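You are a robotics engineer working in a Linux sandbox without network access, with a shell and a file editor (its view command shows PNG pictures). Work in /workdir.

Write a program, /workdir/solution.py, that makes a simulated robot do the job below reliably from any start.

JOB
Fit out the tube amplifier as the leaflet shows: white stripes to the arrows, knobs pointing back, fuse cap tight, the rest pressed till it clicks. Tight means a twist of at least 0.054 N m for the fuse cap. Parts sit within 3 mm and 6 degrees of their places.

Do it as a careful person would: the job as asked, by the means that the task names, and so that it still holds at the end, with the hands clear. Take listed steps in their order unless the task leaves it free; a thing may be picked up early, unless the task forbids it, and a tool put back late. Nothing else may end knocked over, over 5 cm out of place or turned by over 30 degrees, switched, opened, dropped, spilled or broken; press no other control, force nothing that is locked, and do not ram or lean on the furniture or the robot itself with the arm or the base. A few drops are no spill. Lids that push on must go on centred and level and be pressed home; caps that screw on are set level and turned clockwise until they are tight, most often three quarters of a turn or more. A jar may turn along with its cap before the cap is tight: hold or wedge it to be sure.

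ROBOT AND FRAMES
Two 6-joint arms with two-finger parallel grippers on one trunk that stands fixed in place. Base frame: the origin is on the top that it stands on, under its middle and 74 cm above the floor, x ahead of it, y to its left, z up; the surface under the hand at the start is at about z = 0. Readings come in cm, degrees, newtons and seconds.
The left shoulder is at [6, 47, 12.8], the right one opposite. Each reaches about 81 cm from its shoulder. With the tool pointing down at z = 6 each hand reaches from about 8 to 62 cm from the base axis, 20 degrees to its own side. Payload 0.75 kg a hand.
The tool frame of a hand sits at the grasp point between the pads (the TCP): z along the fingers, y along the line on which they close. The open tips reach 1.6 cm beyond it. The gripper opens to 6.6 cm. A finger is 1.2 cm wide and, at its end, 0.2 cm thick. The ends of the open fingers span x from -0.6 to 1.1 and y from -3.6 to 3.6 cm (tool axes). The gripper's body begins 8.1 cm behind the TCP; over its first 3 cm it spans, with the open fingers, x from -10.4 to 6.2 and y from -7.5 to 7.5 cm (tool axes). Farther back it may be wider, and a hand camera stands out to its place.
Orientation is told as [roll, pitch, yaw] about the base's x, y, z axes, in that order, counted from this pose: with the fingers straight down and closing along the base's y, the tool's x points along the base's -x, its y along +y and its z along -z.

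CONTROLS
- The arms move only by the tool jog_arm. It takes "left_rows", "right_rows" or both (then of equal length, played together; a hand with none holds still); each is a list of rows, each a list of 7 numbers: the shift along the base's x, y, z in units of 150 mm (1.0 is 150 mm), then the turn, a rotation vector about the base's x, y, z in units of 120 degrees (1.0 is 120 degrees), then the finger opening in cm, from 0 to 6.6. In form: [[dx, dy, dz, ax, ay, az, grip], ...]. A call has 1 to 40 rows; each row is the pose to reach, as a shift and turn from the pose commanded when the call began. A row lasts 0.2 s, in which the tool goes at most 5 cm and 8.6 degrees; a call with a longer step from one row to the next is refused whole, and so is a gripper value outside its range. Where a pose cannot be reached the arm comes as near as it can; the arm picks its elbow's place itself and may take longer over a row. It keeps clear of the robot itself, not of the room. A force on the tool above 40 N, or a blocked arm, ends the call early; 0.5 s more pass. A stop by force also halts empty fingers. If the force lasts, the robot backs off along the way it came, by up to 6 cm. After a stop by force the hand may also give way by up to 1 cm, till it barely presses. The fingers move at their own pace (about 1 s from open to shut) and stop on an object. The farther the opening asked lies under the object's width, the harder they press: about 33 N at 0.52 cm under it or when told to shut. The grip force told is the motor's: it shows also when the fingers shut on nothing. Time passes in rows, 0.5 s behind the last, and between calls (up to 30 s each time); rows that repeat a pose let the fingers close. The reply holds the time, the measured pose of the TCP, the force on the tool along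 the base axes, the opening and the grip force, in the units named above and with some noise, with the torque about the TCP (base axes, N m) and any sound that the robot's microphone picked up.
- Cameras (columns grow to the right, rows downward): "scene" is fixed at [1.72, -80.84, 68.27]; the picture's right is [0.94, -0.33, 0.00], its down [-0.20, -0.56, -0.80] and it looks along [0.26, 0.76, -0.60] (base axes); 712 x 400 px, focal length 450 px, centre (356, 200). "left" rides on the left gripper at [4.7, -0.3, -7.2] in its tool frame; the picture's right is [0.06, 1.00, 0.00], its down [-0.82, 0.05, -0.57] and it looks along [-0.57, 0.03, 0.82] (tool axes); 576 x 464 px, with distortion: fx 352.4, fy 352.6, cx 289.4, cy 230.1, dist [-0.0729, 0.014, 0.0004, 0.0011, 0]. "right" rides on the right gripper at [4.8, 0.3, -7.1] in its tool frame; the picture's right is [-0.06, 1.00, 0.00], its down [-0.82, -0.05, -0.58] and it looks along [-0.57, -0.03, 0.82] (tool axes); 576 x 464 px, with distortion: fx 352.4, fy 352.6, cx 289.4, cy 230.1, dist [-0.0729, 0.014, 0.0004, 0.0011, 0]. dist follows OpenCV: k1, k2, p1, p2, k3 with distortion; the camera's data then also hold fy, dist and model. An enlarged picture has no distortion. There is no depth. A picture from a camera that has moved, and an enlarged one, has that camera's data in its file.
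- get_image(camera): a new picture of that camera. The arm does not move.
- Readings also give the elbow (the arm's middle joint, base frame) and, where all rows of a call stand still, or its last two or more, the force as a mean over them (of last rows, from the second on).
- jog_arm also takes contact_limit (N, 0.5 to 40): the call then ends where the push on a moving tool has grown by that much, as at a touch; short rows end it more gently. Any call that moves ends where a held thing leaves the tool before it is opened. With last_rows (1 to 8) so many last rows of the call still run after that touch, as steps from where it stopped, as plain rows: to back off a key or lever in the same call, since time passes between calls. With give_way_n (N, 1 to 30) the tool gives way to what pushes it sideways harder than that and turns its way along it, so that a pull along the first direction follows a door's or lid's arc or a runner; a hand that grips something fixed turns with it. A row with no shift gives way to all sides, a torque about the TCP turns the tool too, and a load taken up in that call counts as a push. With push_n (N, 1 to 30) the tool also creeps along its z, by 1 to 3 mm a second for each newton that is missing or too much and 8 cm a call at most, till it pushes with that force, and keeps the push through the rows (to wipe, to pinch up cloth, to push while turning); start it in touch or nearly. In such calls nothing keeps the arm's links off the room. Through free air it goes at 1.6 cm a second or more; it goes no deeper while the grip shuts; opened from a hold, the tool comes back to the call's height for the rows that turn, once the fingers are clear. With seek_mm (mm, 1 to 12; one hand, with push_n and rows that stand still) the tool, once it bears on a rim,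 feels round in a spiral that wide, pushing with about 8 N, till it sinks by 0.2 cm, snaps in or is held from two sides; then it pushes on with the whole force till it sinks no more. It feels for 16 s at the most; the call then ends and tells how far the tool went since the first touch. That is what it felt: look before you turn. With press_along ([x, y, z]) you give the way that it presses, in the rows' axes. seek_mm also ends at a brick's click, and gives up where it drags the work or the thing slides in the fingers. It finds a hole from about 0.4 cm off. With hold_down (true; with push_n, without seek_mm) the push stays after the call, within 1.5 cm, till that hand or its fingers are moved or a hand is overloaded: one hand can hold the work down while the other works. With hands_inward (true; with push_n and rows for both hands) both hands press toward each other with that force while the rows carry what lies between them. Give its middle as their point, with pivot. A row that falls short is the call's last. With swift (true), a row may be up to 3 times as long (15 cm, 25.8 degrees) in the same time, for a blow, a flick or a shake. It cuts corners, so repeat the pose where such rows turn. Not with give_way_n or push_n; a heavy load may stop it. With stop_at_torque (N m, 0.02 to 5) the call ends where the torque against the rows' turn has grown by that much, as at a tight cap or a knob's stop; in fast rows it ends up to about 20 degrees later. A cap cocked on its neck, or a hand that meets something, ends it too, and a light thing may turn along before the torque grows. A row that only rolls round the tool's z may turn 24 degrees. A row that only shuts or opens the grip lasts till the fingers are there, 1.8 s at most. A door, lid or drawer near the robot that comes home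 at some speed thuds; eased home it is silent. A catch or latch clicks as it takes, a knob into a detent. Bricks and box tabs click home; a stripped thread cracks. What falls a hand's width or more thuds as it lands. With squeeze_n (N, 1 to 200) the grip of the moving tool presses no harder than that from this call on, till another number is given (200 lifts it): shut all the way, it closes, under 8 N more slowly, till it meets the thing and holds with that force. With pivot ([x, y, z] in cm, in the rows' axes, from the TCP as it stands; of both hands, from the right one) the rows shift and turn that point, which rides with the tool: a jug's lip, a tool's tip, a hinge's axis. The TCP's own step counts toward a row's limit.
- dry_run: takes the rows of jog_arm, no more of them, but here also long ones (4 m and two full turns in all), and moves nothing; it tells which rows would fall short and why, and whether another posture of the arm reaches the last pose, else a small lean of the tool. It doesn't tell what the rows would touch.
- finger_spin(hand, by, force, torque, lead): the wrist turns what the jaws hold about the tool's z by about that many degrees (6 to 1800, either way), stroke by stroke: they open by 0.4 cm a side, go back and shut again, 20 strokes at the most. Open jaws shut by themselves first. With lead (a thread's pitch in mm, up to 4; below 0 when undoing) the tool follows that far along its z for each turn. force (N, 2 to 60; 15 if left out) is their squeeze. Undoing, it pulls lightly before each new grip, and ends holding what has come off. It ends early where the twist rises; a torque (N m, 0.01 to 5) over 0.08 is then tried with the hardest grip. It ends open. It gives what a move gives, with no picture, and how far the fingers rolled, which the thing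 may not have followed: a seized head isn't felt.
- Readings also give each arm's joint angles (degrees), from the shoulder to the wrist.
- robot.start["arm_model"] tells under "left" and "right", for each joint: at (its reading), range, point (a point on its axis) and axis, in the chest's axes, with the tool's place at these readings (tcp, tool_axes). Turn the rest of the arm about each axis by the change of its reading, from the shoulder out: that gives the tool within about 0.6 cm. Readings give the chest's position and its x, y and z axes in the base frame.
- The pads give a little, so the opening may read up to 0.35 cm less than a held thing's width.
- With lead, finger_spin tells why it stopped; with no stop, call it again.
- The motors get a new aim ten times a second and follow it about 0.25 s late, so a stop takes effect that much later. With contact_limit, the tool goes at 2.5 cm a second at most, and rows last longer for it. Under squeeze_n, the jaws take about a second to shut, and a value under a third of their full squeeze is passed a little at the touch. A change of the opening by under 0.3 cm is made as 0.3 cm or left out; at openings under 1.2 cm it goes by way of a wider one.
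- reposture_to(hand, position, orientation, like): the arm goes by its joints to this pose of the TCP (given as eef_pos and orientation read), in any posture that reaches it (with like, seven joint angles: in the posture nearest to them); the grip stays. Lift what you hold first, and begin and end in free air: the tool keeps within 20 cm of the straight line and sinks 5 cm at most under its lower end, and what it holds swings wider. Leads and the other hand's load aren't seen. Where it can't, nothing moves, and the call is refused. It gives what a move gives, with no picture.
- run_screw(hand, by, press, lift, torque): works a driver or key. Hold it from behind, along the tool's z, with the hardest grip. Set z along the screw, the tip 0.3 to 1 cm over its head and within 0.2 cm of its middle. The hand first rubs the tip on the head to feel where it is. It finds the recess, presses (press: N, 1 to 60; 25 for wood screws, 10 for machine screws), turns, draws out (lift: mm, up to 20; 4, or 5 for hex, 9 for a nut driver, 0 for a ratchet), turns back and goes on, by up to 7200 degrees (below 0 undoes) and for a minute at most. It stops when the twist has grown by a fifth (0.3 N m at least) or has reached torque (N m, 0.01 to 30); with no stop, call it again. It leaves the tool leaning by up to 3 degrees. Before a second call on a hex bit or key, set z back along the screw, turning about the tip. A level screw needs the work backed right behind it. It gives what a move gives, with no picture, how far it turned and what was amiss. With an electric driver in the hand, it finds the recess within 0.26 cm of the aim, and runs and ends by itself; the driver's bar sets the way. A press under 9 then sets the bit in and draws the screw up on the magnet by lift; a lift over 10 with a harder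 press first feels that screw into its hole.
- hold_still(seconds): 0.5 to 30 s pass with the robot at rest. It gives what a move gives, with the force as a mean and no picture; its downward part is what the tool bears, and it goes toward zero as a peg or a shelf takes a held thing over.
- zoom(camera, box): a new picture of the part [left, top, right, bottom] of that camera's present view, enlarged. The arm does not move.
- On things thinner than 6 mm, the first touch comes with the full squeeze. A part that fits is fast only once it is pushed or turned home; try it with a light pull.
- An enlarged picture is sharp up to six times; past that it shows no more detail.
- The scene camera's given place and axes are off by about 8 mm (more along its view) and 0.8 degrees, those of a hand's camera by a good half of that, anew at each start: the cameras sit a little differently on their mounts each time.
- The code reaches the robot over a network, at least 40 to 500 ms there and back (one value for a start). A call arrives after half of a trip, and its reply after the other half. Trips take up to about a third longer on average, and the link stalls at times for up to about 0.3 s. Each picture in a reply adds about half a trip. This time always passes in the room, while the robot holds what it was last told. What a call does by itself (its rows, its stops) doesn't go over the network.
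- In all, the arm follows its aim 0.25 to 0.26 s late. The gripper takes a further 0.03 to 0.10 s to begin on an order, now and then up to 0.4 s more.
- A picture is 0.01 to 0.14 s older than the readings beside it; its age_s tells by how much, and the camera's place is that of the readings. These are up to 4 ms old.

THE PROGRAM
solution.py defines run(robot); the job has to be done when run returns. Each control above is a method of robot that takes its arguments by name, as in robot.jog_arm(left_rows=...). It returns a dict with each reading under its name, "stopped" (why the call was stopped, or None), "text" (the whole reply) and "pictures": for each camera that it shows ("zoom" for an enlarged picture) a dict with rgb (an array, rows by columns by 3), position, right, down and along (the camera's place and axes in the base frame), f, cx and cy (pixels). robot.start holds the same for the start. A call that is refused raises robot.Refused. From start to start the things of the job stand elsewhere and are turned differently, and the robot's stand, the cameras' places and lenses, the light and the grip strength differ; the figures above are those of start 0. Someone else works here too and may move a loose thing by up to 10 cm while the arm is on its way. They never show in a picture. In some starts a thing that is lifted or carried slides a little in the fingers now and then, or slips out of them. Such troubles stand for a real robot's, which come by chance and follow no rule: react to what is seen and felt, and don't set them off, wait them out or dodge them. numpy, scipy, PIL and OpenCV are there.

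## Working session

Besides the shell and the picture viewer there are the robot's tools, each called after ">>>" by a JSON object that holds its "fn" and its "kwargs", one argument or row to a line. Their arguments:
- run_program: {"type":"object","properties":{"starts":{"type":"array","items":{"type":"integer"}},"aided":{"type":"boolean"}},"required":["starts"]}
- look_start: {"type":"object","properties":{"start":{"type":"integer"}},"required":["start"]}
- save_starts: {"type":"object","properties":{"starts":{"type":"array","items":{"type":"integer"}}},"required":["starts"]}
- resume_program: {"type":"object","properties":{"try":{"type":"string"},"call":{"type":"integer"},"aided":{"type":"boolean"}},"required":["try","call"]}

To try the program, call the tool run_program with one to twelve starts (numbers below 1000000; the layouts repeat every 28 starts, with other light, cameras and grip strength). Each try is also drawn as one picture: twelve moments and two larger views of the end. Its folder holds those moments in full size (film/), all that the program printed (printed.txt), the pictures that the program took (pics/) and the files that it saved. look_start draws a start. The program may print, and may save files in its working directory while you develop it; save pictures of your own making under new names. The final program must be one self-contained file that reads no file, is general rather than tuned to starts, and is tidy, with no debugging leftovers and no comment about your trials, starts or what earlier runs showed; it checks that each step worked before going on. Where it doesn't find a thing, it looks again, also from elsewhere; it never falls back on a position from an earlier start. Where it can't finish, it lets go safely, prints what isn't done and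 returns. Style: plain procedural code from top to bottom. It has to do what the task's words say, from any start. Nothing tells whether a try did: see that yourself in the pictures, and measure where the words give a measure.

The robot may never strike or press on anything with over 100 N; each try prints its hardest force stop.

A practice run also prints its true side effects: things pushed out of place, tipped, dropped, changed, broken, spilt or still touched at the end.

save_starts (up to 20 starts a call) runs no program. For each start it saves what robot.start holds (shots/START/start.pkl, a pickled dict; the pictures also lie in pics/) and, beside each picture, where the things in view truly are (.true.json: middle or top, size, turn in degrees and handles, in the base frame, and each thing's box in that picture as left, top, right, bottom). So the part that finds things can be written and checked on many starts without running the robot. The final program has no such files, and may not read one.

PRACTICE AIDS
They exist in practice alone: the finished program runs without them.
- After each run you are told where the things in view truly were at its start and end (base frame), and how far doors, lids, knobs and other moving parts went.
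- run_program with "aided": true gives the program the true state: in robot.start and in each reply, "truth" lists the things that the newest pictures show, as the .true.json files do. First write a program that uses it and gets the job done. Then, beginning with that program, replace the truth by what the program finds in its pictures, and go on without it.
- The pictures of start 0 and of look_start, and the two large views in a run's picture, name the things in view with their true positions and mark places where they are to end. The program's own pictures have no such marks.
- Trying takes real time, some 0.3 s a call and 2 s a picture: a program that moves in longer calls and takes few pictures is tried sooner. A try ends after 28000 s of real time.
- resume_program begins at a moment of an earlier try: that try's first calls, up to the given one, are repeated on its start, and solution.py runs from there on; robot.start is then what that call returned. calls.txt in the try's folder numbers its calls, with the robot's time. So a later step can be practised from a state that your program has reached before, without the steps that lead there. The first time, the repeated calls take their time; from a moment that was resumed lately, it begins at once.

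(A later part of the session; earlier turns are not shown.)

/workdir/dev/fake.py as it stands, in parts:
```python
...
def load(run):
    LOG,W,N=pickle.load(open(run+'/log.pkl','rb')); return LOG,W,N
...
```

```bash
cd /workdir && cat src/08_fitting.py src/09_setup.py src/10_looking.py src/11_planning.py
```

```text
# ---------------------------------------------------------------- measuring parts by their edges

EDGE_STEP = 0.02  # cm between the samples across an edge


def contour(kind, eye):
    """Points on the edges that a part shows to an eye, and the edges' directions, all in the part's frame."""
    corners, points, ways = OUTLINES[kind], [], []
    heights, radii = outline(kind)
    normals = unit(np.c_[np.diff(heights), -np.diff(radii)])
    aside, bearing, step = length(eye[:2]), heading(eye), 0.07 * size_of(kind)

    def add(height, radius, angle, rise, widen, around):
        out = np.c_[np.cos(angle), np.sin(angle), 0 * angle]
        points.append(np.reshape(radius, (-1, 1)) * out + np.outer(height, (0, 0, 1)))
        ways.append(widen * out + around * np.cross((0, 0, 1), out) + (0, 0, rise))

    limits = (normals[:, 0] * radii[:-1] + normals[:, 1] * (heights[:-1] - eye[Z])) / aside
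    for i in np.flatnonzero(heights[:-1] >= 0):
        (outward, upward), span = normals[i], np.hypot(heights[i + 1] - heights[i], radii[i + 1] - radii[i])
        if abs(limits[i]) < outward and span > 0.3:
            count = int(span / step) + 1
            share, side = grid((np.arange(count) + 0.5) / count, (-1, 1))
            add(heights[i] + share * span * outward, radii[i] - share * span * upward,
                bearing + side * np.arccos(limits[i] / outward), outward, -upward, 0)
        if i > 0 and heights[i - 1] >= 0:
            angle = np.linspace(0, 2 * np.pi, int(2 * np.pi * radii[i] / step) + 1)[1:]
            before, after = (normals[i - 1:i + 1, :1] * np.cos(angle) > limits[i - 1:i + 1, None])
            sharp = normals[i - 1] @ normals[i] < 0.5 or corners[i - 1][2] != corners[i][2]
            angle = angle[(before != after) | (before & sharp)]
            add(np.full(len(angle), heights[i]), radii[i], bearing + angle, 0, 0, 1)
    points, ways = np.vstack(points), np.vstack(ways)
    rays = points[:, None] + unit(eye - points)[:, None] * np.arange(0.2, 2 * size_of(kind), 0.2)[:, None]
    buried = (length(rays[..., :2]) < radius_at(kind, rays[..., Z]) - 0.04) & (rays[..., Z] > 0) & (rays[..., Z] < heights[-1] - 0.02)
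    return points[~buried.any(1)], ways[~buried.any(1)]


def in_sight(picture, points, solids=()):
    """Which of the points the picture shows, with neither the robot's fingers nor a solid in front of them."""
    eye = picture['pose'][:3, 3]
    sight, far = unit(points - eye), length(points - eye)
    seen = inside(picture, project(picture, points), 4)
    for hand, (q, width) in picture['stance'].items():
        balls = carry(tool_pose(hand, q), finger_balls(width, dense=True)) if hand == picture['hand'] else np.vstack(
            [carry(tool_pose(hand, q), finger_balls(width, dense=True)), arm_balls(hand, q, width)])
        along = sight @ (balls[:, :3] - eye).T
        aside = np.sqrt(np.maximum(np.square(balls[:, :3] - eye).sum(1) - along ** 2, 0))
        seen &= ~((aside < balls[:, 3] + 0.12) & (along > 0) & (along < far[:, None] + 0.5 * balls[:, 3])).any(1)
    rays = points[:, None] - sight[:, None] * np.arange(0.5, 16, 0.7)[:, None]
    return seen & (gap_at(rays, solids).min(1) > 0.05)


def edge_profiles(kind, pose, picture, reach, solids):
    """Across each edge point: how much it looks like an edge at each offset, and how offsets follow the pose."""
    points, ways = contour(kind, apply(inverse(pose), picture['pose'][:3, 3]))
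    points, ways = apply(pose, points), ways @ pose[:3, :3].T
    seen = in_sight(picture, points, solids)
    points, ways = points[seen], ways[seen]
    sight = unit(points - picture['pose'][:3, 3])
    across = unit(np.cross(ways, sight))
    offsets, sideways = np.arange(-reach, reach + 1) * EDGE_STEP, np.linspace(-0.08, 0.08, 5)
    places = points[:, None, None] + offsets[:, None, None] * across[:, None, None] + sideways[:, None] * np.cross(sight, across)[:, None, None]
    profiles = sample(colours(picture) / np.float32([0.4, 0.5, 1]), project(picture, places)).mean(2)
    slope = length(np.gradient(cv2.GaussianBlur(profiles, (7, 1), 1.2), axis=1)) / EDGE_STEP if len(points) else profiles[..., 0]
    slope = np.maximum(slope - 0.3 * cv2.blur(slope, (15, 1)), 0) if len(points) else slope
    return slope / (slope + 0.6), np.c_[np.cross(points - apply(pose, middle_of(kind)), across), across] / EDGE_STEP


def fit_edges(kind, pose, pictures, freedom, solids=()):
    """The pose that lays a part's edges best on those in the pictures, and how well they lie (0 to 1).

    Each row of `freedom` is one standard deviation of a way in which the pose may be off: a rotation
    vector about the part's middle and a shift, in base axes.
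    """
    values, centre = np.zeros(len(freedom)), shift(*apply(pose, middle_of(kind)))

    def moved(values):
        return centre @ nudge(values @ freedom) @ inverse(centre) @ pose

    for spreads, reach in (((1, 0.6, 0.35, 0.2), 50), ((0.25, 0.15, 0.09, 0.05, 0.03), 20)):
        found = [edge_profiles(kind, moved(values), picture, reach, solids) for picture in pictures]
        strength, follow_pose = np.vstack([f[0] for f in found]), np.vstack([f[1] for f in found]) @ freedom.T
        if len(strength) < 12:
            return pose, 0.0
        best, lines = np.zeros((1, len(values))), np.arange(len(strength))
        for spread in spreads:
            steps = best[np.arange(1500) % len(best)] + RANDOM.normal(0, spread, (1500, len(values))) * RANDOM.uniform(0, 1, (1500, 1)) ** 0.5
            smooth = cv2.GaussianBlur(strength, (31, 1), 0.5 + 2.5 * spread)
            scores = smooth[lines, np.clip(steps @ follow_pose.T + reach + 0.5, 0, 2 * reach).astype(int)].mean(1)
            best = steps[np.argsort(0.003 * np.square(values + steps).sum(1) - scores)[:20]]
        values = values + best[:5].mean(0)
    return moved(values), scores.max()


def free_on_top(doubt):
    """How the pose of a part that rests on a top may be off."""
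    return np.diag([1 * DEG, 1 * DEG, doubt * 12 * DEG, doubt, doubt, 0.04])


def free_in_fingers(tool, doubt):
    """How the pose of a held part may be off: mostly by a slide or a swing between the pads."""
    return np.diag([1.5 * DEG, doubt * 20 * DEG, 1.5 * DEG, doubt, 0.08, doubt]) @ np.kron(np.eye(2), tool[:3, :3].T)


def find_mark(kind, pose, pictures, solids=()):
    """The angle about the part's axis at which the pictures show its white mark, or None."""
    (low, inner), (high, outer), width = MARKS[kind]
    angles, share, across = np.arange(360) * DEG, np.linspace(0, 1, 7), np.array([-0.85, -0.3, 0, 0.3, 0.85]) * width
    line = np.stack(np.broadcast_arrays((inner + share * (outer - inner))[:, None], across, (low + share * (high - low))[:, None]), -1)
    frames = pose @ turn(Z, angles)
    points = apply(frames, line.reshape(-1, 3)).reshape(360, 7, 5, 3)
    normals = frames[:, :3, :3] @ unit(np.array([high - low, 0, inner - outer]) * (1 if high > low else -1))
    total, weights = np.zeros(360), np.zeros(360)
    for picture in pictures:
        light = sample(colours(picture)[..., 2], project(picture, points))
        contrast = np.median(light[..., 1:4].min(-1) - light[..., ::4].max(-1), 1)
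        facing = (normals * unit(picture['pose'][:3, 3] - points[:, 3, 2])).sum(1)
        weight = np.clip(facing - 0.25, 0, 0.4) * in_sight(picture, points[:, 3, 2], solids)
        total, weights = total + weight * contrast, weights + weight
    contrast = total / (weights + 0.05)
    if contrast.max() < 0.25:
        return None
    near = (contrast > 0.5 * contrast.max()) & (np.abs(wrap(angles - angles[contrast.argmax()])) < 12 * DEG)
    return np.angle((contrast * np.exp(1j * angles))[near].sum())


def copper_stem(pose, pictures):
    """How plainly the pictures show the copper stem in the lower third of a preamp tube."""
    plain = []
    for picture in pictures:
        across = unit(np.cross(pose[:3, Z], picture['pose'][:3, 3] - pose[:3, 3]))
        points = apply(pose, np.outer(np.linspace(0.3, 1, 8), (0, 0, 1))) + np.linspace(-0.2, 0.2, 21)[:, None, None] * across
        redness = sample(colours(picture)[..., 0], project(picture, points)).mean(1)
        plain.append(redness.max() - np.median(redness))
    return np.mean(plain)


def openness(pose, pictures):
    """Above 0 where the pictures show a shield's open end at its bottom, below 0 where it is at its top."""
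    angles, vote = np.arange(0, 360, 30) * DEG, 0
    for picture, (height, way) in itertools.product(pictures, ((0, -1), (6, 1))):
        facing = way * pose[:3, Z] @ unit(picture['pose'][:3, 3] - apply(pose, (0, 0, height)))
        rings = apply(pose, [[(r * np.cos(a), r * np.sin(a), height) for a in angles] for r in (0.25, 0.9)])
        if facing > 0.35 and in_sight(picture, rings[1]).mean() > 0.7:
            middle, ring = np.median(sample(colours(picture)[..., 2], project(picture, rings)), 1)
            vote += way * facing * np.clip(ring - middle - 0.18, -0.18, 0.18)
    return vote


# ---------------------------------------------------------------- getting ready

def begin(robot):
    """Start from the robot's own figures and from a table on which anything may stand."""
    world.clear()
    world.update(robot=robot, parts=[], grasps={}, passes={}, marks=deck_marks(draw_deck()))
    world['fixtures'] = [box(shift(32, 0, 7), (26, 45, 7)), leaflet_solid(shift(40, 0, 0), 45)]
    for hand in HANDS:
        world[hand] = dict(base=np.eye(4), fingers=np.eye(4), offset=np.zeros(6), lead=np.zeros(6), grip=OPEN,
                           lens=robot.start['pictures'][hand])
    take_readings(robot.start)
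    for hand in HANDS:
        arm = world[hand]
        arm['mount'] = arm['told_mount'] = inverse(tool_pose(hand)) @ told_camera_pose(arm['lens'])


def leaflet_solid(foot, half_width):
    """The leaning leaflet, from the pose of its lower edge (x pointing away from the robot)."""
    return box(foot @ turn(Y, LEAFLET_LEAN) @ shift(1, 0, 16), (1, half_width, 16.5))


def look_down_on(hand, target, distance):
    """Bring a hand's camera over a place, as squarely as it can."""
    slant, azimuth, roll = grid(np.arange(0, 41, 10) * DEG, np.arange(0, 360, 45) * DEG, np.arange(0, 360, 20) * DEG)
    index, q = viewpoints(hand, cameras_looking(target, distance, slant, azimuth, roll))
    if len(index) == 0:
        raise Setback(f'the {hand} camera cannot get over {np.round(target)}')
    travel(hand, q[np.argmin(8 * slant[index] + length(q - world[hand]['q']) + length(q - REST))])


def photograph_table(hand):
    side = np.sign(SHOULDER[hand][Y])
    pictures = []
    for x, y in ((24, 42), (46, 36), (46, 10), (26, 20), (26, 2), (6, 4), (8, 22), (16, 32)):
        look_down_on(hand, (x, side * y, 0), 37)
        pictures.append(take_picture(hand))
    travel(hand, REST)
    return pictures


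def photograph_chassis(hand, count=8):
    """Pictures of the deck in postures that differ as much as they can."""
    slant, azimuth, roll, distance = RANDOM.uniform((0, 0, 0, 22), (52 * DEG, 2 * np.pi, 2 * np.pi, 36), (4000, 4)).T
    target = apply(world['chassis'], (0, -3, DECK))
    cameras = cameras_looking(target, distance, slant, azimuth, roll)
    cameras = cameras[apply(inverse(world['chassis']), cameras[:, :3, 3])[:, Y] < 8]
    q = viewpoints(hand, cameras, margin=3)[1]
    q = q[(joint_margin(q) > 6 * DEG) & (q[:, 4] > 25 * DEG)]
    weights, chosen = np.array([3, 2, 1.5, 1, 1.5, 0.7]), [q[0]]
    while len(chosen) < count:
        chosen.append(q[length((q[:, None] - chosen) * weights).min(1).argmax()])
    pictures = []
    while chosen:
        travel(hand, chosen.pop(length(np.array(chosen) - world[hand]['q']).argmin()))
        pictures.append(take_picture(hand))
    travel(hand, REST)
    return pictures


def sightings_in(pictures):
    found = [(picture, read_marks(picture, inverse(world['chassis']) @ picture['pose'])) for picture in pictures]
    return [(picture, marks[1], marks[2]) for picture, marks in found if marks is not None]


def find_fingertips(hand, pictures):
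    """Move the hand's tool frame to where its camera shows the middle between the open fingers."""
    arm = world[hand]
    image = np.percentile([picture['rgb'].mean(2) for picture in pictures], 75, axis=0).astype(np.float32)

    def edge(x, y, places, way):
        points = np.stack(np.broadcast_arrays(x, y, FINGER_TIP), -1)
        light = cv2.GaussianBlur(sample(image, project(arm['lens'], points, arm['mount'])).mean(1), (0, 0), 3).ravel()
        return places[(way * np.gradient(light)).argmax()]

    xs, ys, tips = np.arange(0.3, 1.4, 0.01), np.arange(2.8, 3.8, 0.01), []
    for side in (-1, 1):
        y = side * edge(np.linspace(0.25, 0.5, 6), side * ys[:, None], ys, -1)
        tips.append((edge(xs[:, None], y + side * np.linspace(0.1, 0.25, 6), xs, 1) - 0.7, y, 0))
    arm['fingers'] = shift(*np.mean(tips, 0))
    arm['mount'] = inverse(arm['fingers']) @ arm['mount']


def calibrate_on_chassis(overview):
    """Find the chassis and calibrate both arms on it; the overview pictures get their true poses."""
    world['chassis'] = find_chassis([p for p in overview if abs(p['pose'][Y, 3]) < 28 and p['pose'][X, 3] > 15])
    if world['chassis'] is None:
        raise Setback('the chassis is not to be seen')
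    pictures = photograph_chassis('left') + photograph_chassis('right') + overview
    for _ in range(2):
        sightings = sightings_in(pictures)
        misfit = calibrate(sightings)
        for picture in pictures:
            picture['pose'] = camera_pose(picture['hand'], picture['q'])
    for hand in HANDS:
        find_fingertips(hand, [picture for picture in pictures if picture['hand'] == hand])
        learn_wood(hand, overview)
    print(f'calibrated on {len(sightings)} pictures to {misfit:.2f} px')
    return pictures


# ---------------------------------------------------------------- looking for parts

TABLE_SPOTS = np.c_[(*grid(np.arange(-4, 66, 0.7), np.arange(-55, 55, 0.7), [0]),)]
SEARCH_ORDER = ('capacitor', 'rectifier', 'power', 'shield', 'preamp', 'jewel', 'knob', 'cap')  # the plainest first


def new_part(kind, pose):
    return {'kind': kind, 'pose': pose, 'holder': None, 'in_tool': None, 'fitted': False}


def standing_solids():
    """What hides the table: the robot's stand, the chassis with what is on it, and the leaflet."""
    fitted = [solid for part in world['parts'] if part['fitted'] for solid in part_solids(part['kind'], part['pose'])]
    return robot_stand() + chassis_solids(world['chassis']) + fitted + [leaflet_solid(world['leaflet'] @ shift(-0.5, 0, 0), 23.5)]


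def survey(pictures):
    """Find the leaflet, the block and all the parts that are still loose."""
    views = [weigh_colours(picture, robot_stand() + chassis_solids(world['chassis'])) for picture in pictures]
    (leaflet, leaflet_fit), (block, block_fit) = find_leaflet(views), find_block(views)
    if min(leaflet_fit, block_fit) < 0.3:
        raise Setback('the leaflet or the block is not to be seen')
    world.update(leaflet=leaflet, block=block, parts=[part for part in world['parts'] if part['fitted']])
    world['fixtures'] = chassis_solids(world['chassis']) + [leaflet_solid(leaflet, 22), block_solid(block)]
    missing = [kind for kind, _, _ in JOBS]
    for part in world['parts']:
        missing.remove(part['kind'])
    views = [weigh_colours(picture, standing_solids()) for picture in pictures]
    for kind in sorted(set(missing) - {'fuse'}, key=SEARCH_ORDER.index):
        for _ in range(missing.count(kind)):
            pose, fit = find_resting(kind, views, TABLE_SPOTS)
            if fit > 0.35:
                world['parts'].append(new_part(kind, pose))
                for view in views:
                    covered = outline_mask(view, carry(pose, part_balls(kind)), 0.3)
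                    view['evidence'][covered], view['open'][covered] = 0, False
                    view['solids'] += part_solids(kind, pose)
    if 'fuse' in missing:
        ends = block @ shift([-7.6, 7.6], 0, 0.4)
        world['parts'].append(new_part('fuse', ends[length(ends[:, :3, 3]).argmin()]))


def direction(slant, azimuth):
    return np.stack(np.broadcast_arrays(np.sin(slant) * np.cos(azimuth), np.sin(slant) * np.sin(azimuth), np.cos(slant)), -1)


def view_part(hand, part, wished, earlier=(), border=1.0):
    """An enlarged picture of a part from as near to one of the wished directions as can be, unlike the earlier ones."""
    kind, pose = part['kind'], pose_of(part)
    target, balls = apply(pose, middle_of(kind)), arm_balls(OTHER[hand])
    slant, azimuth, distance = grid(np.arange(0, 101, 10) * DEG, np.arange(0, 360, 15) * DEG, (19, 26, 36))
    ways = direction(slant, azimuth)
    heights = np.linspace(max(outline(kind)[0][0], 0), outline(kind)[0][-1], 6)
    points = apply(pose, np.outer(heights, (0, 0, 1)))
    sights = unit((target + ways * distance[:, None])[:, None] - points)
    along = ((balls[:, :3] - points[:, None]) * sights[:, :, None]).sum(-1)
    aside = np.square(balls[:, :3] - points[:, None]).sum(-1) - along ** 2
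    blocked = ((aside < np.square(balls[:, 3] + 0.5)) & (along > 0.3) & (along < distance[:, None, None])).any(-1)
    rays = points[:, None] + sights[:, :, None] * np.arange(1.5, 20)[:, None]
    blocked |= gap_at(rays, surroundings(without=[part])).min(-1) < 0.6
    cost = 2.5 * angle_between(ways[:, None], np.reshape(wished, (-1, 3))).min(1) + 4 * blocked.mean(1) + 0.03 * distance
    for picture in earlier:
        cost += 4 * np.maximum(np.abs(ways @ unit(picture['pose'][:3, 3] - target)) - 0.55, 0)
    eye, roll = grid(np.arange(len(ways)), np.arange(0, 360, 30) * DEG)
    q, ok = joints_for(hand, cameras_looking(target, distance[eye], slant[eye], azimuth[eye], roll) @ inverse(world[hand]['mount']))
    q = q[ok][np.argsort((cost[eye] + 0.15 * length(q - world[hand]['q']))[ok])]
    for some in np.array_split(q, len(q) // 150 + 1):
        for goal in some[clearance(hand, some, surroundings(), OPEN) > 2][:2]:
            way = find_way(hand, world[hand]['q'], goal)
            if way is not None:
                follow(hand, way)
                return take_picture(hand, target, size_of(kind) + border)
    raise Setback(f'the {hand} camera cannot get a view of the {kind}')


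def rest(hand):
    """Take an empty hand out of the way, with its fingers open."""
    if np.abs(world[hand]['q'] - REST).max() > 5 * DEG:
        travel(hand, REST)
    if world[hand]['grip'] < OPEN:
        set_fingers(hand, OPEN)


def ring_of_directions(slant, pose=np.eye(4)):
    return direction(slant, np.arange(0, 360, 10) * DEG) @ pose[:3, :3].T


def measure_resting(part, hand):
    """Look closely at a part that rests somewhere: whether it is still there, just how it lies, where its mark is."""
    kind, solids = part['kind'], surroundings(without=[part])
    lying = abs(part['pose'][Z, Z]) < 0.9
    pictures = [view_part(hand, part, ring_of_directions(0 if lying else 35 * DEG), border=2.5)]
    ends = np.array([part['pose'][:3, Z], -part['pose'][:3, Z]])
    wished = unit(ends + (0, 0, 1)) if kind == 'shield' and lying else ring_of_directions(45 * DEG)
    pictures.append(view_part(hand, part, wished, pictures, border=2.5))
    guesses = [shift(x, y, 0) @ part['pose'] for x, y in zip(*grid((-0.5, 0, 0.5), (-0.5, 0, 0.5)))] if kind == 'fuse' else []
    if kind != 'fuse':
        neighbours = [s for other in world['parts'] if other is not part for s in part_solids(other['kind'], other['pose'])]
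        views = [weigh_colours(picture, standing_solids() + neighbours) for picture in pictures]
        near = length(TABLE_SPOTS[:, :2] - apply(part['pose'], middle_of(kind))[:2]) < 2.2
        pose, fit = find_resting(kind, views, TABLE_SPOTS[near])
        if fit < 0.3:
            raise Setback(f'the {kind} is no longer where it was seen')
        guesses = [pose, turned_over(kind, pose)] if kind == 'preamp' and lying else [pose]
    fits = [fit_edges(kind, guess, pictures, free_on_top(0.25), solids) for guess in guesses]
    pose, fit = max(fits, key=lambda found: found[1] + (copper_stem(found[0], pictures) if kind == 'preamp' else 0))
    if kind == 'shield' and openness(pose, pictures) < 0:
        pose = turned_over(kind, pose)
    part['pose'] = pose
    for _ in range(3 if kind in MARKS else 0):
        angle = find_mark(kind, pose, pictures, solids)
        if angle is not None:
            part['pose'] = pose @ turn(Z, angle)
            break
        pictures.append(view_part(hand, part, unit(np.outer((-1, 1), pose[:3, Y]) + (0, 0, 0.8)) if lying else ring_of_directions(55 * DEG), pictures))
    return fit


def measure_held(part):
    """Have the free hand's camera look at a held part, and note how it sits in the fingers."""
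    kind, holder = part['kind'], part['holder']
    hand, pose, solids = OTHER[holder], pose_of(part), surroundings()
    if world[hand]['grip'] < OPEN:
        set_fingers(hand, OPEN)
    slant = (45 if kind == 'knob' else 80) * DEG
    wished = direction(slant, np.array([-35, 35]) * DEG) @ pose[:3, :3].T if kind in MARKS else ring_of_directions(slant, pose)
    pictures = [view_part(hand, part, wished)]
    pictures.append(view_part(hand, part, wished, pictures))
    pictures.append(take_picture(holder, apply(pose, middle_of(kind)), size_of(kind) + 1))
    pose, fit = fit_edges(kind, pose, pictures, free_in_fingers(tool_pose(holder), 0.3), solids)
    angle = find_mark(kind, pose, pictures, solids) if kind in MARKS else None
    part['in_tool'] = inverse(tool_pose(holder)) @ pose @ turn(Z, angle or 0)
    return fit, angle


# ---------------------------------------------------------------- choosing grasps
# A grasp is the tool's pose in the part's frame. Those of a kind form a grid: the height at which the
# pads meet the part, the tool's tilt away from coming down the axis, and its turn about the axis.

GRIP_HEIGHTS = {'capacitor': (2, 3.3, 4.6, 5.8), 'rectifier': (1.1, 5.7, 9.2), 'power': (1, 3.2, 4.8, 6.4),
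                'preamp': (0.8, 1.6, 2.5, 3.4), 'shield': (0.9, 2.2, 3.6, 5), 'fuse': (0.4, 1.0, 1.6, 2.2, 2.8),
                'cap': (1.3, 2.1), 'jewel': (0.95,), 'knob': (1.5,)}
TILTS, TURNS = np.arange(-165, 181, 15) * DEG, np.arange(0, 360, 15) * DEG
SPARE = 1.2  # how much wider than a part the fingers open
HAND_OVER_COST, SET_DOWN_COST, HOPELESS = 2.5, 3.0, 1000.0


def grasps_of(kind):
    """All grasps of a kind, the widths that they grip, and how ill they suit the part itself."""
    if kind not in world['grasps']:
        height, tilt, azimuth = grid(GRIP_HEIGHTS[kind], TILTS, TURNS)
        radius = radius_at(kind, height)
        beyond = np.clip(radius - 0.45, 0.25, 0.8)
        grasps = turn(Z, azimuth) @ shift(0, 0, height) @ turn(Y, np.pi + tilt) @ shift(0, 0, beyond - FINGER_TIP)
        cost = np.zeros(len(grasps))
        for i in range(0, len(grasps), len(TURNS)):
            gap = gap_between(carry(grasps[i], gripper_balls(2 * radius[i])), part_balls(kind))
            body = gap_between(carry(grasps[i], BODY_BALLS), part_balls(kind))
            cost[i:i + len(TURNS)] = 0 if gap > -0.12 and body > 0.8 else HOPELESS
        world['grasps'][kind] = grasps, 2 * radius, cost
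    return world['grasps'][kind]


def reach_costs(hand, tools, widths, solids, moves):
    """The cost of having the open hand at each tool pose and at each of the moves' (n, 3) offsets from it."""
    q, ok = joints_for(hand, tools)
    gap, margin = np.full(len(tools), 4.0), joint_margin(q)
    for move in [np.zeros(3)] + moves:
        moved, reached = joints_for(hand, shift(*move.T) @ tools)
        ok &= reached & (np.abs(moved - q).max(-1) < 45 * DEG)
        margin = np.minimum(margin, joint_margin(moved))
        for width in np.unique(widths):
            some = np.flatnonzero(ok & (widths == width))
            if len(some):
                gap[some] = np.minimum(gap[some], clearance(hand, moved[some], solids, width + SPARE, other=False))
        ok &= gap > 0.12
    awkward = np.maximum(1 - margin / (12 * DEG), 0) + np.maximum(1 - q[:, 4] / (30 * DEG), 0)
    return np.where(ok & (margin > 2 * DEG), 0.4 / np.maximum(gap, 0.1) + awkward, HOPELESS)


def pick_costs(hand, kind, pose, solids, grasps, widths):
    tools = pose @ grasps
    back, up = -tools[:, :3, Z], np.array([0, 0, 1.0])
    closing, lean = np.abs(tools[:, Z, Y]), angle_between(back, up)
    cost = np.full(len(tools), HOPELESS)
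    some = (closing < 0.3) & (lean < 92 * DEG)
    cost[some] = reach_costs(hand, tools[some], widths[some], solids, [2 * back[some], 5 * back[some], 4 * up])
    return cost + 2 * closing + 0.5 * lean ** 2


def fit_costs(hand, kind, seat, solids, grasps, widths):
    tools = seat @ grasps
    back, up = -tools[:, :3, Z], np.array([0, 0, 1.0])
    lean = angle_between(back, up)
    cost = np.full(len(tools), HOPELESS)
    some = lean < MOST_LEAN.get(kind, 92) * DEG
    rise = (6 if kind == 'shield' else 3) * up
    cost[some] = reach_costs(hand, tools[some], widths[some], solids, [rise / 2, rise, 3 * back[some]])
    return cost + 1.5 * lean ** 2


MOST_LEAN = {'cap': 10}


def crowding(grasp, width, grasps, widths):
    """The cost of passing a part from one grasp to each of the others."""
    giver, gap = carry(grasp, gripper_balls(width + SPARE / 2)), np.zeros(len(grasps))
    for other in np.unique(widths):
        gap[widths == other] = gap_between(carry(grasps[widths == other], gripper_balls(other + SPARE / 2)), giver)
    return np.where(gap > 0.3, HAND_OVER_COST + 0.8 / np.maximum(gap, 0.1), HOPELESS)


def passing_costs(kind):
    """The cost of passing a part from each of its grasps to each other one."""
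    if kind not in world['passes']:
        grasps, widths, misfit = grasps_of(kind)
        costs = np.full((len(grasps), len(grasps)), HOPELESS, np.float16)
        for first in np.flatnonzero(misfit == 0)[::len(TURNS)]:
            row = (crowding(grasps[first], widths[first], grasps, widths) + misfit).reshape(-1, len(TURNS))
            costs[first:first + len(TURNS)] = [np.roll(row, step, 1).ravel() for step in range(len(TURNS))]
        world['passes'] = {kind: costs}
    return world['passes'][kind]


def any_turn(costs):
    """For each grasp, the least cost of those that differ from it only by a turn about the part's axis."""
    return np.repeat(costs.reshape(-1, len(TURNS)).min(1), len(TURNS))


def costs_to_go(part, job):
    """For each hand and grasp, the least cost of getting the part home from there."""
    kind, solids = part['kind'], surroundings(without=[part])
    grasps, widths, misfit = grasps_of(kind)
    to_go = {hand: fit_costs(hand, kind, seat_of(job), solids, grasps, widths) + misfit for hand in HANDS}
    if kind not in MARKS:
        to_go = {hand: any_turn(to_go[hand]) for hand in HANDS}
    for _ in range(3):
        for hand in HANDS:
            useful = to_go[OTHER[hand]] < HOPELESS
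            if useful.any():
                to_go[hand] = np.minimum(to_go[hand], (passing_costs(kind)[:, useful] + np.float32(to_go[OTHER[hand]][useful])).min(1))
    return to_go


def meeting(giver, held, taken, kind, widths):
    """A pose in free air at which one hand can take a part over from the other, or None."""
    count, taker, solids = 2500, OTHER[giver], surroundings()
    poses = frame(Rotation.random(count, RANDOM).as_matrix(), RANDOM.uniform((18, -12, 18), (46, 12, 36), (count, 3)))
    poses = poses @ shift(*-middle_of(kind))
    stances = [(giver, held, widths[0]), (taker, taken, widths[1])]
    stances += [(hand, grasp @ shift(0, 0, -6), width) for hand, grasp, width in stances]
    q, ok = zip(*(joints_for(hand, poses @ grasp) for hand, grasp, _ in stances))
    q = np.array(q)
    ease = np.minimum(joint_margin(q).min(0), q[..., 4].min(0) - 15 * DEG)
    some = np.flatnonzero(np.all(ok, 0) & (ease > 4 * DEG) & (np.abs(q[:2] - q[2:]).max((0, 2)) < 40 * DEG))
    cost = 0.08 * poses[:, Z, 3] - 3 * np.minimum(ease, 20 * DEG) + 0.15 * length(q[:2] - REST).sum(0)
    some = some[np.argsort(cost[some])[:60]]
    if len(some) == 0:
        return None
    balls = [arm_balls(hand, joints[some], width + SPARE) for (hand, _, width), joints in zip(stances, q)]
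    clear = gap_to_solids(carry(poses[some], part_balls(kind)), solids) > 2.5
    for i, (hand, _, width) in enumerate(stances):
        clear &= clearance(hand, q[i][some], solids, width + SPARE, other=False) > 2
        clear &= gap_between(balls[i][:, -ARM_BALL_COUNT:], balls[1 - i % 2]) > 1.5
    return poses[some[clear][0]] if clear.any() else None
```

```bash
cd /workdir && cat dev/build.sh dev/wrap.py dev/fake.py dev/data.py dev/viz.py dev/e4.py dev/t29.py dev/mt.py; ls runs
```

```text
#!/bin/bash
# build.sh [experiment.py|-]  (no argument: the final program)
cd /workdir
cat src/*.py > dev/lib.py
if [ -z "$1" ]; then cp dev/lib.py solution.py; elif [ "$1" = "-" ]; then cat dev/lib.py dev/wrap.py > solution.py; else cat dev/lib.py "$1" dev/wrap.py > solution.py; fi
python3 -c "import ast;ast.parse(open('solution.py').read())" && wc -l solution.py


# ======== development harness ========
import pickle, time, traceback, os
np.set_printoptions(precision=2, suppress=True, linewidth=200)
LOG=[]; NOTES={}
def _strip(r): return {k:({c:{a:b for a,b in p.items() if a!='rgb'} for c,p in v.items()} if k=='pictures' else v) for k,v in r.items()}
class Proxy:
    def __init__(s,robot):
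        s._r=robot; s.start=robot.start; s.Refused=robot.Refused; LOG.append(('start',{},_strip(robot.start))); s.truth={}
        s._note(robot.start)
    def _note(s,r): s.last=r
    def __getattr__(s,name):
        def call(**kw):
            try: r=getattr(s._r,name)(**kw)
            except s.Refused as e:
                print('REFUSED',name,str(e)[:300]); LOG.append((name,kw,str(e))); raise
            LOG.append((name,kw,_strip(r))); s._note(r)
            if name not in('get_image','zoom','dry_run'):
                extra=[l for l in r['text'].split('\n') if l.strip() and not l.startswith(('left_','right_','chest','time_s','right joints','left joints'))]
                if extra or r['stopped']: print(f'  [{len(LOG)-1} {name}]',r['stopped'],' | '.join(extra)[:400])
            return r
        return call
def _clean(x):
    if isinstance(x,dict): return {k:_clean(v) for k,v in x.items() if k not in('robot','plan','marks') and not (isinstance(v,np.ndarray) and v.size>20000)}
    if isinstance(x,(list,tuple)): return [_clean(v) for v in x]
    return x
_main=globals().get('experiment') or run
def run(robot):
    t=time.process_time()
    try: _main(Proxy(robot))
    except Exception: print(traceback.format_exc()[-1500:])
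    finally:
        pickle.dump((LOG,_clean(world),_clean(NOTES)),open('log.pkl','wb')); print('calls',len(LOG),'cpu %.0f'%(time.process_time()-t))
"""offline robots: Ideal (kinematics only) and Replay (recorded replies)"""
import pickle, cv2, glob, numpy as np, sys, time
sys.path.insert(0,'/workdir/dev')
import lib
from lib import *
np.set_printoptions(precision=2,suppress=True,linewidth=190)
def load(run):
    LOG,W,N=pickle.load(open(run+'/log.pkl','rb')); return LOG,W,N
def rgbs(run):
    return sorted(f for f in glob.glob(run+'/pics/*.png') if not f.split('/')[-1].startswith('000_'))
def picfiles(run,LOG):
    F=sorted(rgbs(run),key=lambda f:int(f.split('/')[-1].split('_')[0])); I=[i for i,e in enumerate(LOG) if e[0] in('get_image','zoom') and isinstance(e[2],dict)]
    return dict(zip(I,F))
class Refused(Exception): pass
class Replay:
    Refused=Refused
    def __init__(s,run):
        s.LOG,s.W,s.N=load(run); s.i=0; s.F=picfiles(run,s.LOG); s.start=s.LOG[0][2]
        for c,p in s.start['pictures'].items():
            f=glob.glob(f'{run}/pics/000_{c}.png'); p['rgb']=cv2.imread(f[0])[:,:,::-1].copy() if f else np.zeros((464,576,3),np.uint8)
    def reply(s,i):
        r=s.LOG[i][2]
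        if i in s.F: r=dict(r,pictures={c:dict(p,rgb=cv2.imread(s.F[i])[:,:,::-1].copy()) for c,p in r['pictures'].items()})
        return r
    def __getattr__(s,name):
        def call(**kw):
            s.i+=1
            if s.i>=len(s.LOG) or s.LOG[s.i][0]!=name: raise SystemExit(f'replay diverges at {s.i}: {name}')
            if isinstance(s.LOG[s.i][2],str): raise Refused(s.LOG[s.i][2])
            return s.reply(s.i)
        return call
    def restore(s):
        """calibrated world as at the end of the run"""
        begin(s)
        for k,v in s.W.items():
            if k in HANDS: world[k].update({a:b for a,b in v.items() if a!='lens'})
            else: world[k]=v
    def picture(s,i):
        j=i
        while s.LOG[j][0] in('get_image','zoom','dry_run') or isinstance(s.LOG[j][2],str): j-=1
        take_readings(s.LOG[j][2]); s.i=i-1; e=s.LOG[i]
        p=take_picture(e[1]['camera']) if e[0]=='get_image' else take_picture(e[1]['camera'],np.zeros(3),1)
        p['index']=i; return p
class Ideal:
    Refused=Refused
    def __init__(s,n=0):
        s.start=pickle.load(open(f'/workdir/shots/{n}/start.pkl','rb')); s.state=dict(s.start); s.calls=0; s.rows=0
    def jog_arm(s,**kw):
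        s.calls+=1
        for h in HANDS:
            rows=kw.get(h+'_rows')
            if not rows: continue
            R=np.array([[0]*7]+rows); s.rows+=len(rows); assert len(rows)<=40
            rot=Rotation.from_rotvec(R[:,3:6]*120*DEG)
            assert length(np.diff(R[:,:3],axis=0)).max()*15<=5 and (rot[1:]*rot[:-1].inv()).magnitude().max()<8.6*DEG,'step too long'
            T=links(h,world[h]['q'])[2]; T=frame(rot[-1].as_matrix()@T[:3,:3],T[:3,3]+R[-1,:3]*15)
            q=joints_for(h,T)[0]; q7=np.insert(q*JOINT_SIGN[h]/DEG,2,0)
            s.state.update({h+'_joint angles':q7,h+'_eef_pos':T[:3,3],h+'_orientation':Rotation.from_matrix((T@FINGERS_DOWN)[:3,:3]).as_euler('xyz',degrees=True),h+'_width':R[-1,6]})
        return dict(s.state,stopped=None)
    def get_image(s,camera):
        C=camera_pose(camera,world[camera]['q'])
        return {'pictures':{camera:dict(s.start['pictures'][camera],position=C[:3,3],right=C[:3,0],down=C[:3,1],along=C[:3,2])}}
from fake import *
RUNS=['013_start0','013_start3']+['014_start%d'%n for n in (1,4,6,9,11,12,21,22,24)]
KIND={'fil':'capacitor','bro':'rectifier','bla':'power','sma':'preamp','tub':'shield','fus':'cap','pil':'jewel','poi':'knob','gla':'fuse','dri':'block','amp':'amp'}
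def opened(run):
    r=Replay('/workdir/runs/'+run); r.restore(); T=r.N['truth']
    ch=[t for t in T if 'chassis' in t['name']][0]
    W=world['chassis']@inverse(shift(*ch['centre'][:2],0)@turn(Z,ch['yaw']*DEG))
    for t in T: t['at']=apply(W,t['centre']); t['kind']='leaflet' if 'leaf' in t['name'] else KIND[t['name'][:3]]
    return r,T
from data import *
def overlay(p,kind,pose,gain=1.3,crop=None,solids=()):
    im=np.clip(p['rgb']*gain,0,255).astype(np.uint8).copy()
    pts,_=contour(kind,apply(inverse(pose),p['pose'][:3,3])); pts=apply(pose,pts); ok=in_sight(p,pts,solids); px=project(p,pts)
    c=project(p,apply(pose,middle_of(kind))); h=p['f']*(size_of(kind)+.5)/length(apply(pose,middle_of(kind))-p['pose'][:3,3]); N=crop or 430; k=N/2/h
    im=cv2.warpAffine(im,np.array([[k,0,N/2-k*c[0]],[0,k,N/2-k*c[1]]]),(N,N),flags=cv2.INTER_CUBIC); px=(px-c)*k+N/2
    for a,o in zip(px,ok): cv2.circle(im,tuple((a*8).round().astype(int)),8,(0,255,0) if o else (255,0,255),-1,cv2.LINE_AA,3)
    return im
def sheet(ims,cols,f='/workdir/view/a.png'):
    ims=list(ims)+[ims[0]*0]*(-len(ims)%cols)
    cv2.imwrite(f,np.vstack([np.hstack(ims[i:i+cols]) for i in range(0,len(ims),cols)])[:,:,::-1])
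def experiment(robot):
    begin(robot)
    for h in HANDS: travel(h,REST)
    ov=photograph_table('left')+photograph_table('right')
    pics=calibrate_on_chassis(ov)
    T={}
    for e in LOG:
        if isinstance(e[2],dict):
            for t in e[2].get('truth') or []:
                if not any(k[0]==t['name'] and length(np.array(k[1])-t['centre'])<1 for k in T): T[t['name'],tuple(t['centre'])]=t
    ch=[t for t in T.values() if 'chassis' in t['name']][0]
    print('chassis',world['chassis'][:2,3],heading(world['chassis'][:3,0])/DEG,ch['centre'],ch['yaw'],len(T))
    NOTES['truth']=list(T.values())
    lf=[t for t in T.values() if 'leaflet' in t['name']][0]
    world['fixtures']=chassis_solids(world['chassis'])+[box(shift(32,0,0),(30,60,5))]+[cylinder(shift(*t['centre']),3,-6,6) for t in T.values() if t['tilt']<30 and 5<t['size'][2]<12.5 and t['size'][0]<5]+[box(shift(0,0,0),(1,1,1)),leaflet_solid(shift(lf['centre'][0]-11,0,0),45)]
    for h in HANDS:
        ts=[t for t in T.values() if max(t['size'])<13 and (t['centre'][1]>0)==(h=='left')]
        ts.sort(key=lambda t:heading(np.array(t['centre'])-SHOULDER[h]))
        for t in ts:
            try:
                look_down_on(h,t['centre'],20); take_picture(h,np.array(t['centre']),max(t['size'])/2+2)
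                NOTES.setdefault('close',[]).append((len(LOG)-1,t))
                sl,az,ro=grid(np.array([35,45,55])*DEG,np.arange(0,360,20)*DEG,np.arange(0,360,20)*DEG)
                ix,q=viewpoints(h,cameras_looking(t['centre'],22,sl,az,ro))
                cam=camera_pose(h,q)[:,:3,3]; pts=np.array(t['centre'])+(cam-t['centre'])[:,None]*np.linspace(.1,1,12)[:,None]
                ok=gap_to_solids(np.concatenate([pts,0*pts[...,:1]],-1),chassis_solids(world['chassis']))>1
                if ok.any():
                    ix,q=ix[ok],q[ok]; travel(h,q[np.argmin(length(q-world[h]['q'])-3*sl[ix])]); take_picture(h,np.array(t['centre']),max(t['size'])/2+2)
                    NOTES.setdefault('oblique',[]).append((len(LOG)-1,t))
            except Setback as e: print(e)
        travel(h,REST)
from data import *
import time
for run in RUNS[int(sys.argv[1])::2]:
    r,T=opened(run); P=[r.picture(i) for i in list(r.F)[:14]]
    for h in HANDS: learn_wood(h,P)
    world['parts']=[]; survey(P); out=run[4:]; t0=time.time()
    for job in JOBS:
        kind=job[0]; part=[p for p in world['parts'] if p['kind']==kind and not p['fitted']][0]
        if kind in MARKS: part['pose']=part['pose']@turn(Z,np.pi/2)
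        G,W,M=grasps_of(kind); so=surroundings([part]); V=costs_to_go(part,job)
        pk={h:pick_costs(h,kind,part['pose'],so,G,W)+M for h in HANDS}; h=min(HANDS,key=lambda h:(pk[h]+V[h]).min()); i=(pk[h]+V[h]).argmin()
        H_,T_,A_=grid(GRIP_HEIGHTS[kind],TILTS/DEG,TURNS/DEG); d=lambda h,i:f'{h[0]}{H_[i]}/{T_[i]:.0f}'
        s=f'{kind[:3]} {pk[h][i]:.1f}+{V[h][i]:.1f} '+d(h,i)
        for n in range(3):
            c=passing_costs(kind)[i]+V[OTHER[h]]
            if c.min()>V[h][i]+.01 or c.min()>900: break
            j=c.argmin(); s+='>'+d(OTHER[h],j)+('' if meeting(h,G[i],G[j],kind,(W[i],W[j])) is not None else '?'); h,i=OTHER[h],j
        out+=' | '+s; part.update(fitted=True,pose=seat_of(job))
    print(out,round(time.time()-t0),flush=True)
import sys, cv2, numpy as np
# usage: mt.py out cols [-r] [-s scale] files
a=sys.argv[1:]; out=a[0]; cols=int(a[1]); a=a[2:]
rot=False; sc=1
while a[0].startswith('-'):
    if a[0]=='-r': rot=True; a=a[1:]
    elif a[0]=='-s': sc=float(a[1]); a=a[2:]
ims=[cv2.imread(f) for f in a]
if rot: ims=[i[::-1,::-1] for i in ims]
if sc!=1: ims=[cv2.resize(i,None,fx=sc,fy=sc,interpolation=cv2.INTER_AREA if sc<1 else cv2.INTER_CUBIC) for i in ims]
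H=max(i.shape[0] for i in ims); W=max(i.shape[1] for i in ims)
rows=(len(ims)+cols-1)//cols
M=np.zeros((rows*H,cols*W,3),np.uint8)
for k,i in enumerate(ims):
    y,x=k//cols*H,k%cols*W
    M[y:y+i.shape[0],x:x+i.shape[1]]=i
    cv2.putText(M,a[k].split('/')[-1][:-4],(x+3,y+14),0,0.5,(0,255,255),1)
cv2.imwrite(out,M)
002_start1
004_start1
005_start1
006_start1
007_start0
008_start0
008_start11
008_start16
008_start8
009_start0
009_start3
009_start8
010_start3
010_start8
011_start0
011_start3
012_start0
012_start3
013_start0
013_start3
014_start1
014_start11
014_start12
014_start13
014_start14
014_start21
014_start22
014_start24
014_start26
014_start4
014_start6
014_start9
```

View /workdir/start0/pics/000_scene.png

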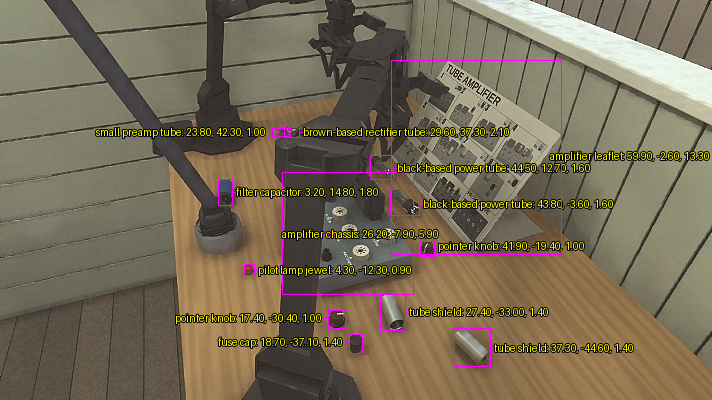

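```bash
cd /workdir && git add -A >/dev/null 2>&1; git commit -qm "library so far" ; cat .gitignore; ls runs/014_start1 runs/014_start1/film | head -40; python3 - <<'E'
import pickle
L,W,N=pickle.load(open('runs/013_start0/log.pkl','rb'))
for t in N['truth']: print({k:v for k,v in t.items() if k not in('box',)})
E
```

```text
runs
shots
view
pics
start0
*.pkl
__pycache__
runs/014_start1:
calls.txt
film
film.png
log.pkl
pics
printed.txt
solution.py

runs/014_start1/film:
00_0s.png
01_21s.png
02_41s.png
03_60s.png
04_79s.png
05_100s.png
06_132s.png
07_159s.png
08_188s.png
09_227s.png
10_269s.png
11_316s.png
{'name': 'amplifier chassis', 'centre': [26.2, -7.9, 5.9], 'size': [32.0, 20.0, 11.8], 'yaw': -90.0, 'tilt': 0, 'foot_top_z': [0.0, 11.8]}
{'name': 'filter capacitor', 'centre': [3.2, 14.8, 1.8], 'size': [3.5, 3.5, 8.3], 'yaw': 171.0, 'tilt': 90, 'foot_top_z': [-0.2, 3.7]}
{'name': 'brown-based rectifier tube', 'centre': [29.6, 37.3, 2.1], 'size': [4.4, 4.4, 11.9], 'yaw': -75.0, 'tilt': 84, 'foot_top_z': [-1.0, 5.2]}
{'name': 'black-based power tube', 'centre': [44.5, 12.7, 1.6], 'size': [3.3, 3.3, 9.6], 'yaw': 1.0, 'tilt': 91, 'foot_top_z': [-0.4, 3.6]}
{'name': 'black-based power tube', 'centre': [43.8, -3.6, 1.6], 'size': [3.3, 3.3, 9.6], 'yaw': -173.0, 'tilt': 91, 'foot_top_z': [-0.4, 3.6]}
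{'name': 'small preamp tube', 'centre': [23.8, 42.3, 1.0], 'size': [2.1, 2.1, 5.6], 'yaw': 7.0, 'tilt': 90, 'foot_top_z': [0.0, 2.1]}
{'name': 'small preamp tube', 'centre': [42.8, 29.4, 1.0], 'size': [2.1, 2.1, 5.6], 'yaw': 47.0, 'tilt': 90, 'foot_top_z': [0.0, 2.1]}
{'name': 'tube shield', 'centre': [27.4, -33.0, 1.4], 'size': [2.8, 2.8, 6.0], 'yaw': 84.0, 'tilt': 90, 'foot_top_z': [0.0, 2.9]}
{'name': 'tube shield', 'centre': [37.3, -44.6, 1.4], 'size': [2.8, 2.8, 6.0], 'yaw': -74.0, 'tilt': 90, 'foot_top_z': [0.0, 2.9]}
{'name': 'fuse cap', 'centre': [18.7, -37.1, 1.4], 'size': [2.3, 2.3, 2.7], 'yaw': 50.0, 'tilt': 0, 'foot_top_z': [0.0, 2.7]}
{'name': 'pilot lamp jewel', 'centre': [4.3, -12.3, 0.9], 'size': [1.9, 1.9, 1.8], 'yaw': 55.0, 'tilt': 0, 'foot_top_z': [0.0, 1.8]}
{'name': 'pointer knob', 'centre': [41.9, -19.4, 1.0], 'size': [3.1, 3.1, 2.0], 'yaw': 128.0, 'tilt': 0, 'foot_top_z': [0.0, 2.1]}
{'name': 'pointer knob', 'centre': [17.4, -30.4, 1.0], 'size': [3.1, 3.1, 2.0], 'yaw': -108.0, 'tilt': 0, 'foot_top_z': [0.0, 2.1]}
{'name': 'drilled tube block', 'centre': [29.0, 24.5, 1.0], 'size': [14.4, 19.0, 2.0], 'yaw': -90.0, 'tilt': 0, 'foot_top_z': [0.0, 2.0]}
{'name': 'amplifier leaflet', 'centre': [59.9, -2.6, 13.3], 'size': [42.0, 19.3, 26.5], 'yaw': -89.0, 'tilt': 0, 'foot_top_z': [0.0, 26.5]}
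{'name': 'glass fuse', 'centre': [21.5, 24.5, 2.0], 'size': [0.6, 0.6, 3.2], 'yaw': -90.0, 'tilt': 0, 'foot_top_z': [0.4, 3.6]}bash: git: command not found
```

```bash
cd /workdir && head -8 runs/013_start0/calls.txt; tail -3 runs/013_start0/calls.txt; tail -3 runs/013_start0/printed.txt; grep -c . runs/013_start0/calls.txt; grep -n "get_image" runs/013_start0/calls.txt | head -2; cat dev/t20.py; mkdir -p backup; cp -r src backup/src_1
```

```text
1 2.3 s jog_arm
2 5.0 s jog_arm
3 7.2 s jog_arm
4 9.5 s jog_arm
5 12.8 s jog_arm
6 15.0 s jog_arm
7 18.4 s jog_arm
8 22.6 s jog_arm
146 319.4 s jog_arm
147 321.1 s jog_arm
148 322.7 s jog_arm
settle [0.08 0.11 0.16 0.07 0.07]
settle [0.11 0.11 0.18 0.1  0.11]
calls 149 cpu 10
148
9:9 22.8 s get_image
11:11 26.1 s get_image
from data import *
import time
for k in []: print(k,len(surface_of(k)),[(round(np.degrees(np.arccos(p[2,2]))),apply(p,middle_of(k))[2].round(2)) for p in rest_poses(k)])
RES={}
for run in RUNS[:int(sys.argv[1])]:
    r,T=opened(run); P=[r.picture(i) for i in list(r.F)[:int(sys.argv[2])]]; t0=time.time()
    for h in HANDS: learn_wood(h,P)
    fx=robot_stand()+chassis_solids(world['chassis'])
    V=[weigh_colours(p,fx) for p in P]; world['block'],s=find_block(V)
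    b=[t for t in T if t['kind']=='block'][0]; print(run,'block',world['block'][:2,3]-b['at'][:2],(heading(world['block'][:3,0])/DEG).round(),b['yaw'],round(s,2),round(time.time()-t0))
    lf=[t for t in T if t['kind']=='leaflet'][0]; L,sc=find_leaflet(V); fx.append(leaflet_solid(L,21)); print('  leaflet',apply(L,(9.65,0,13.3))-lf['at'],round(heading(L[:3,0])/DEG-90-lf['yaw']),round(sc,2))
    V=[weigh_colours(p,fx) for p in P]
    spots=np.c_[(*grid(np.arange(-4,66,.7),np.arange(-55,55,.7),[0]),)]; s=''
    for kind in ['capacitor','rectifier','power','power','shield','shield','preamp','preamp','jewel','knob','knob','cap']:
        pose,sc=find_resting(kind,V,spots); c=apply(pose,middle_of(kind)); e=min(length(c-t['at']) for t in T if t['kind']==kind)
        s+=f' {kind[:3]} {sc:.2f}/{e:.1f}'+('!!' if e>1 else '')
        RES.setdefault(run,[]).append((kind,pose,e))
        for v in V:
            m=outline_mask(v,carry(pose,part_balls(kind)),.3); v['evidence'][m]=0; v['open'][m]=False; v['solids']+=part_solids(kind,pose)
    s+=' | '+' '.join(f'{find_resting(k,V,spots)[1]:.2f}' for k in ('capacitor','rectifier','power','shield','preamp','jewel','knob','cap'))
    print(s,round(time.time()-t0)); RES[run].append(('block',world['block'],0))
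pickle.dump(RES,open('res.pkl','wb'))
```

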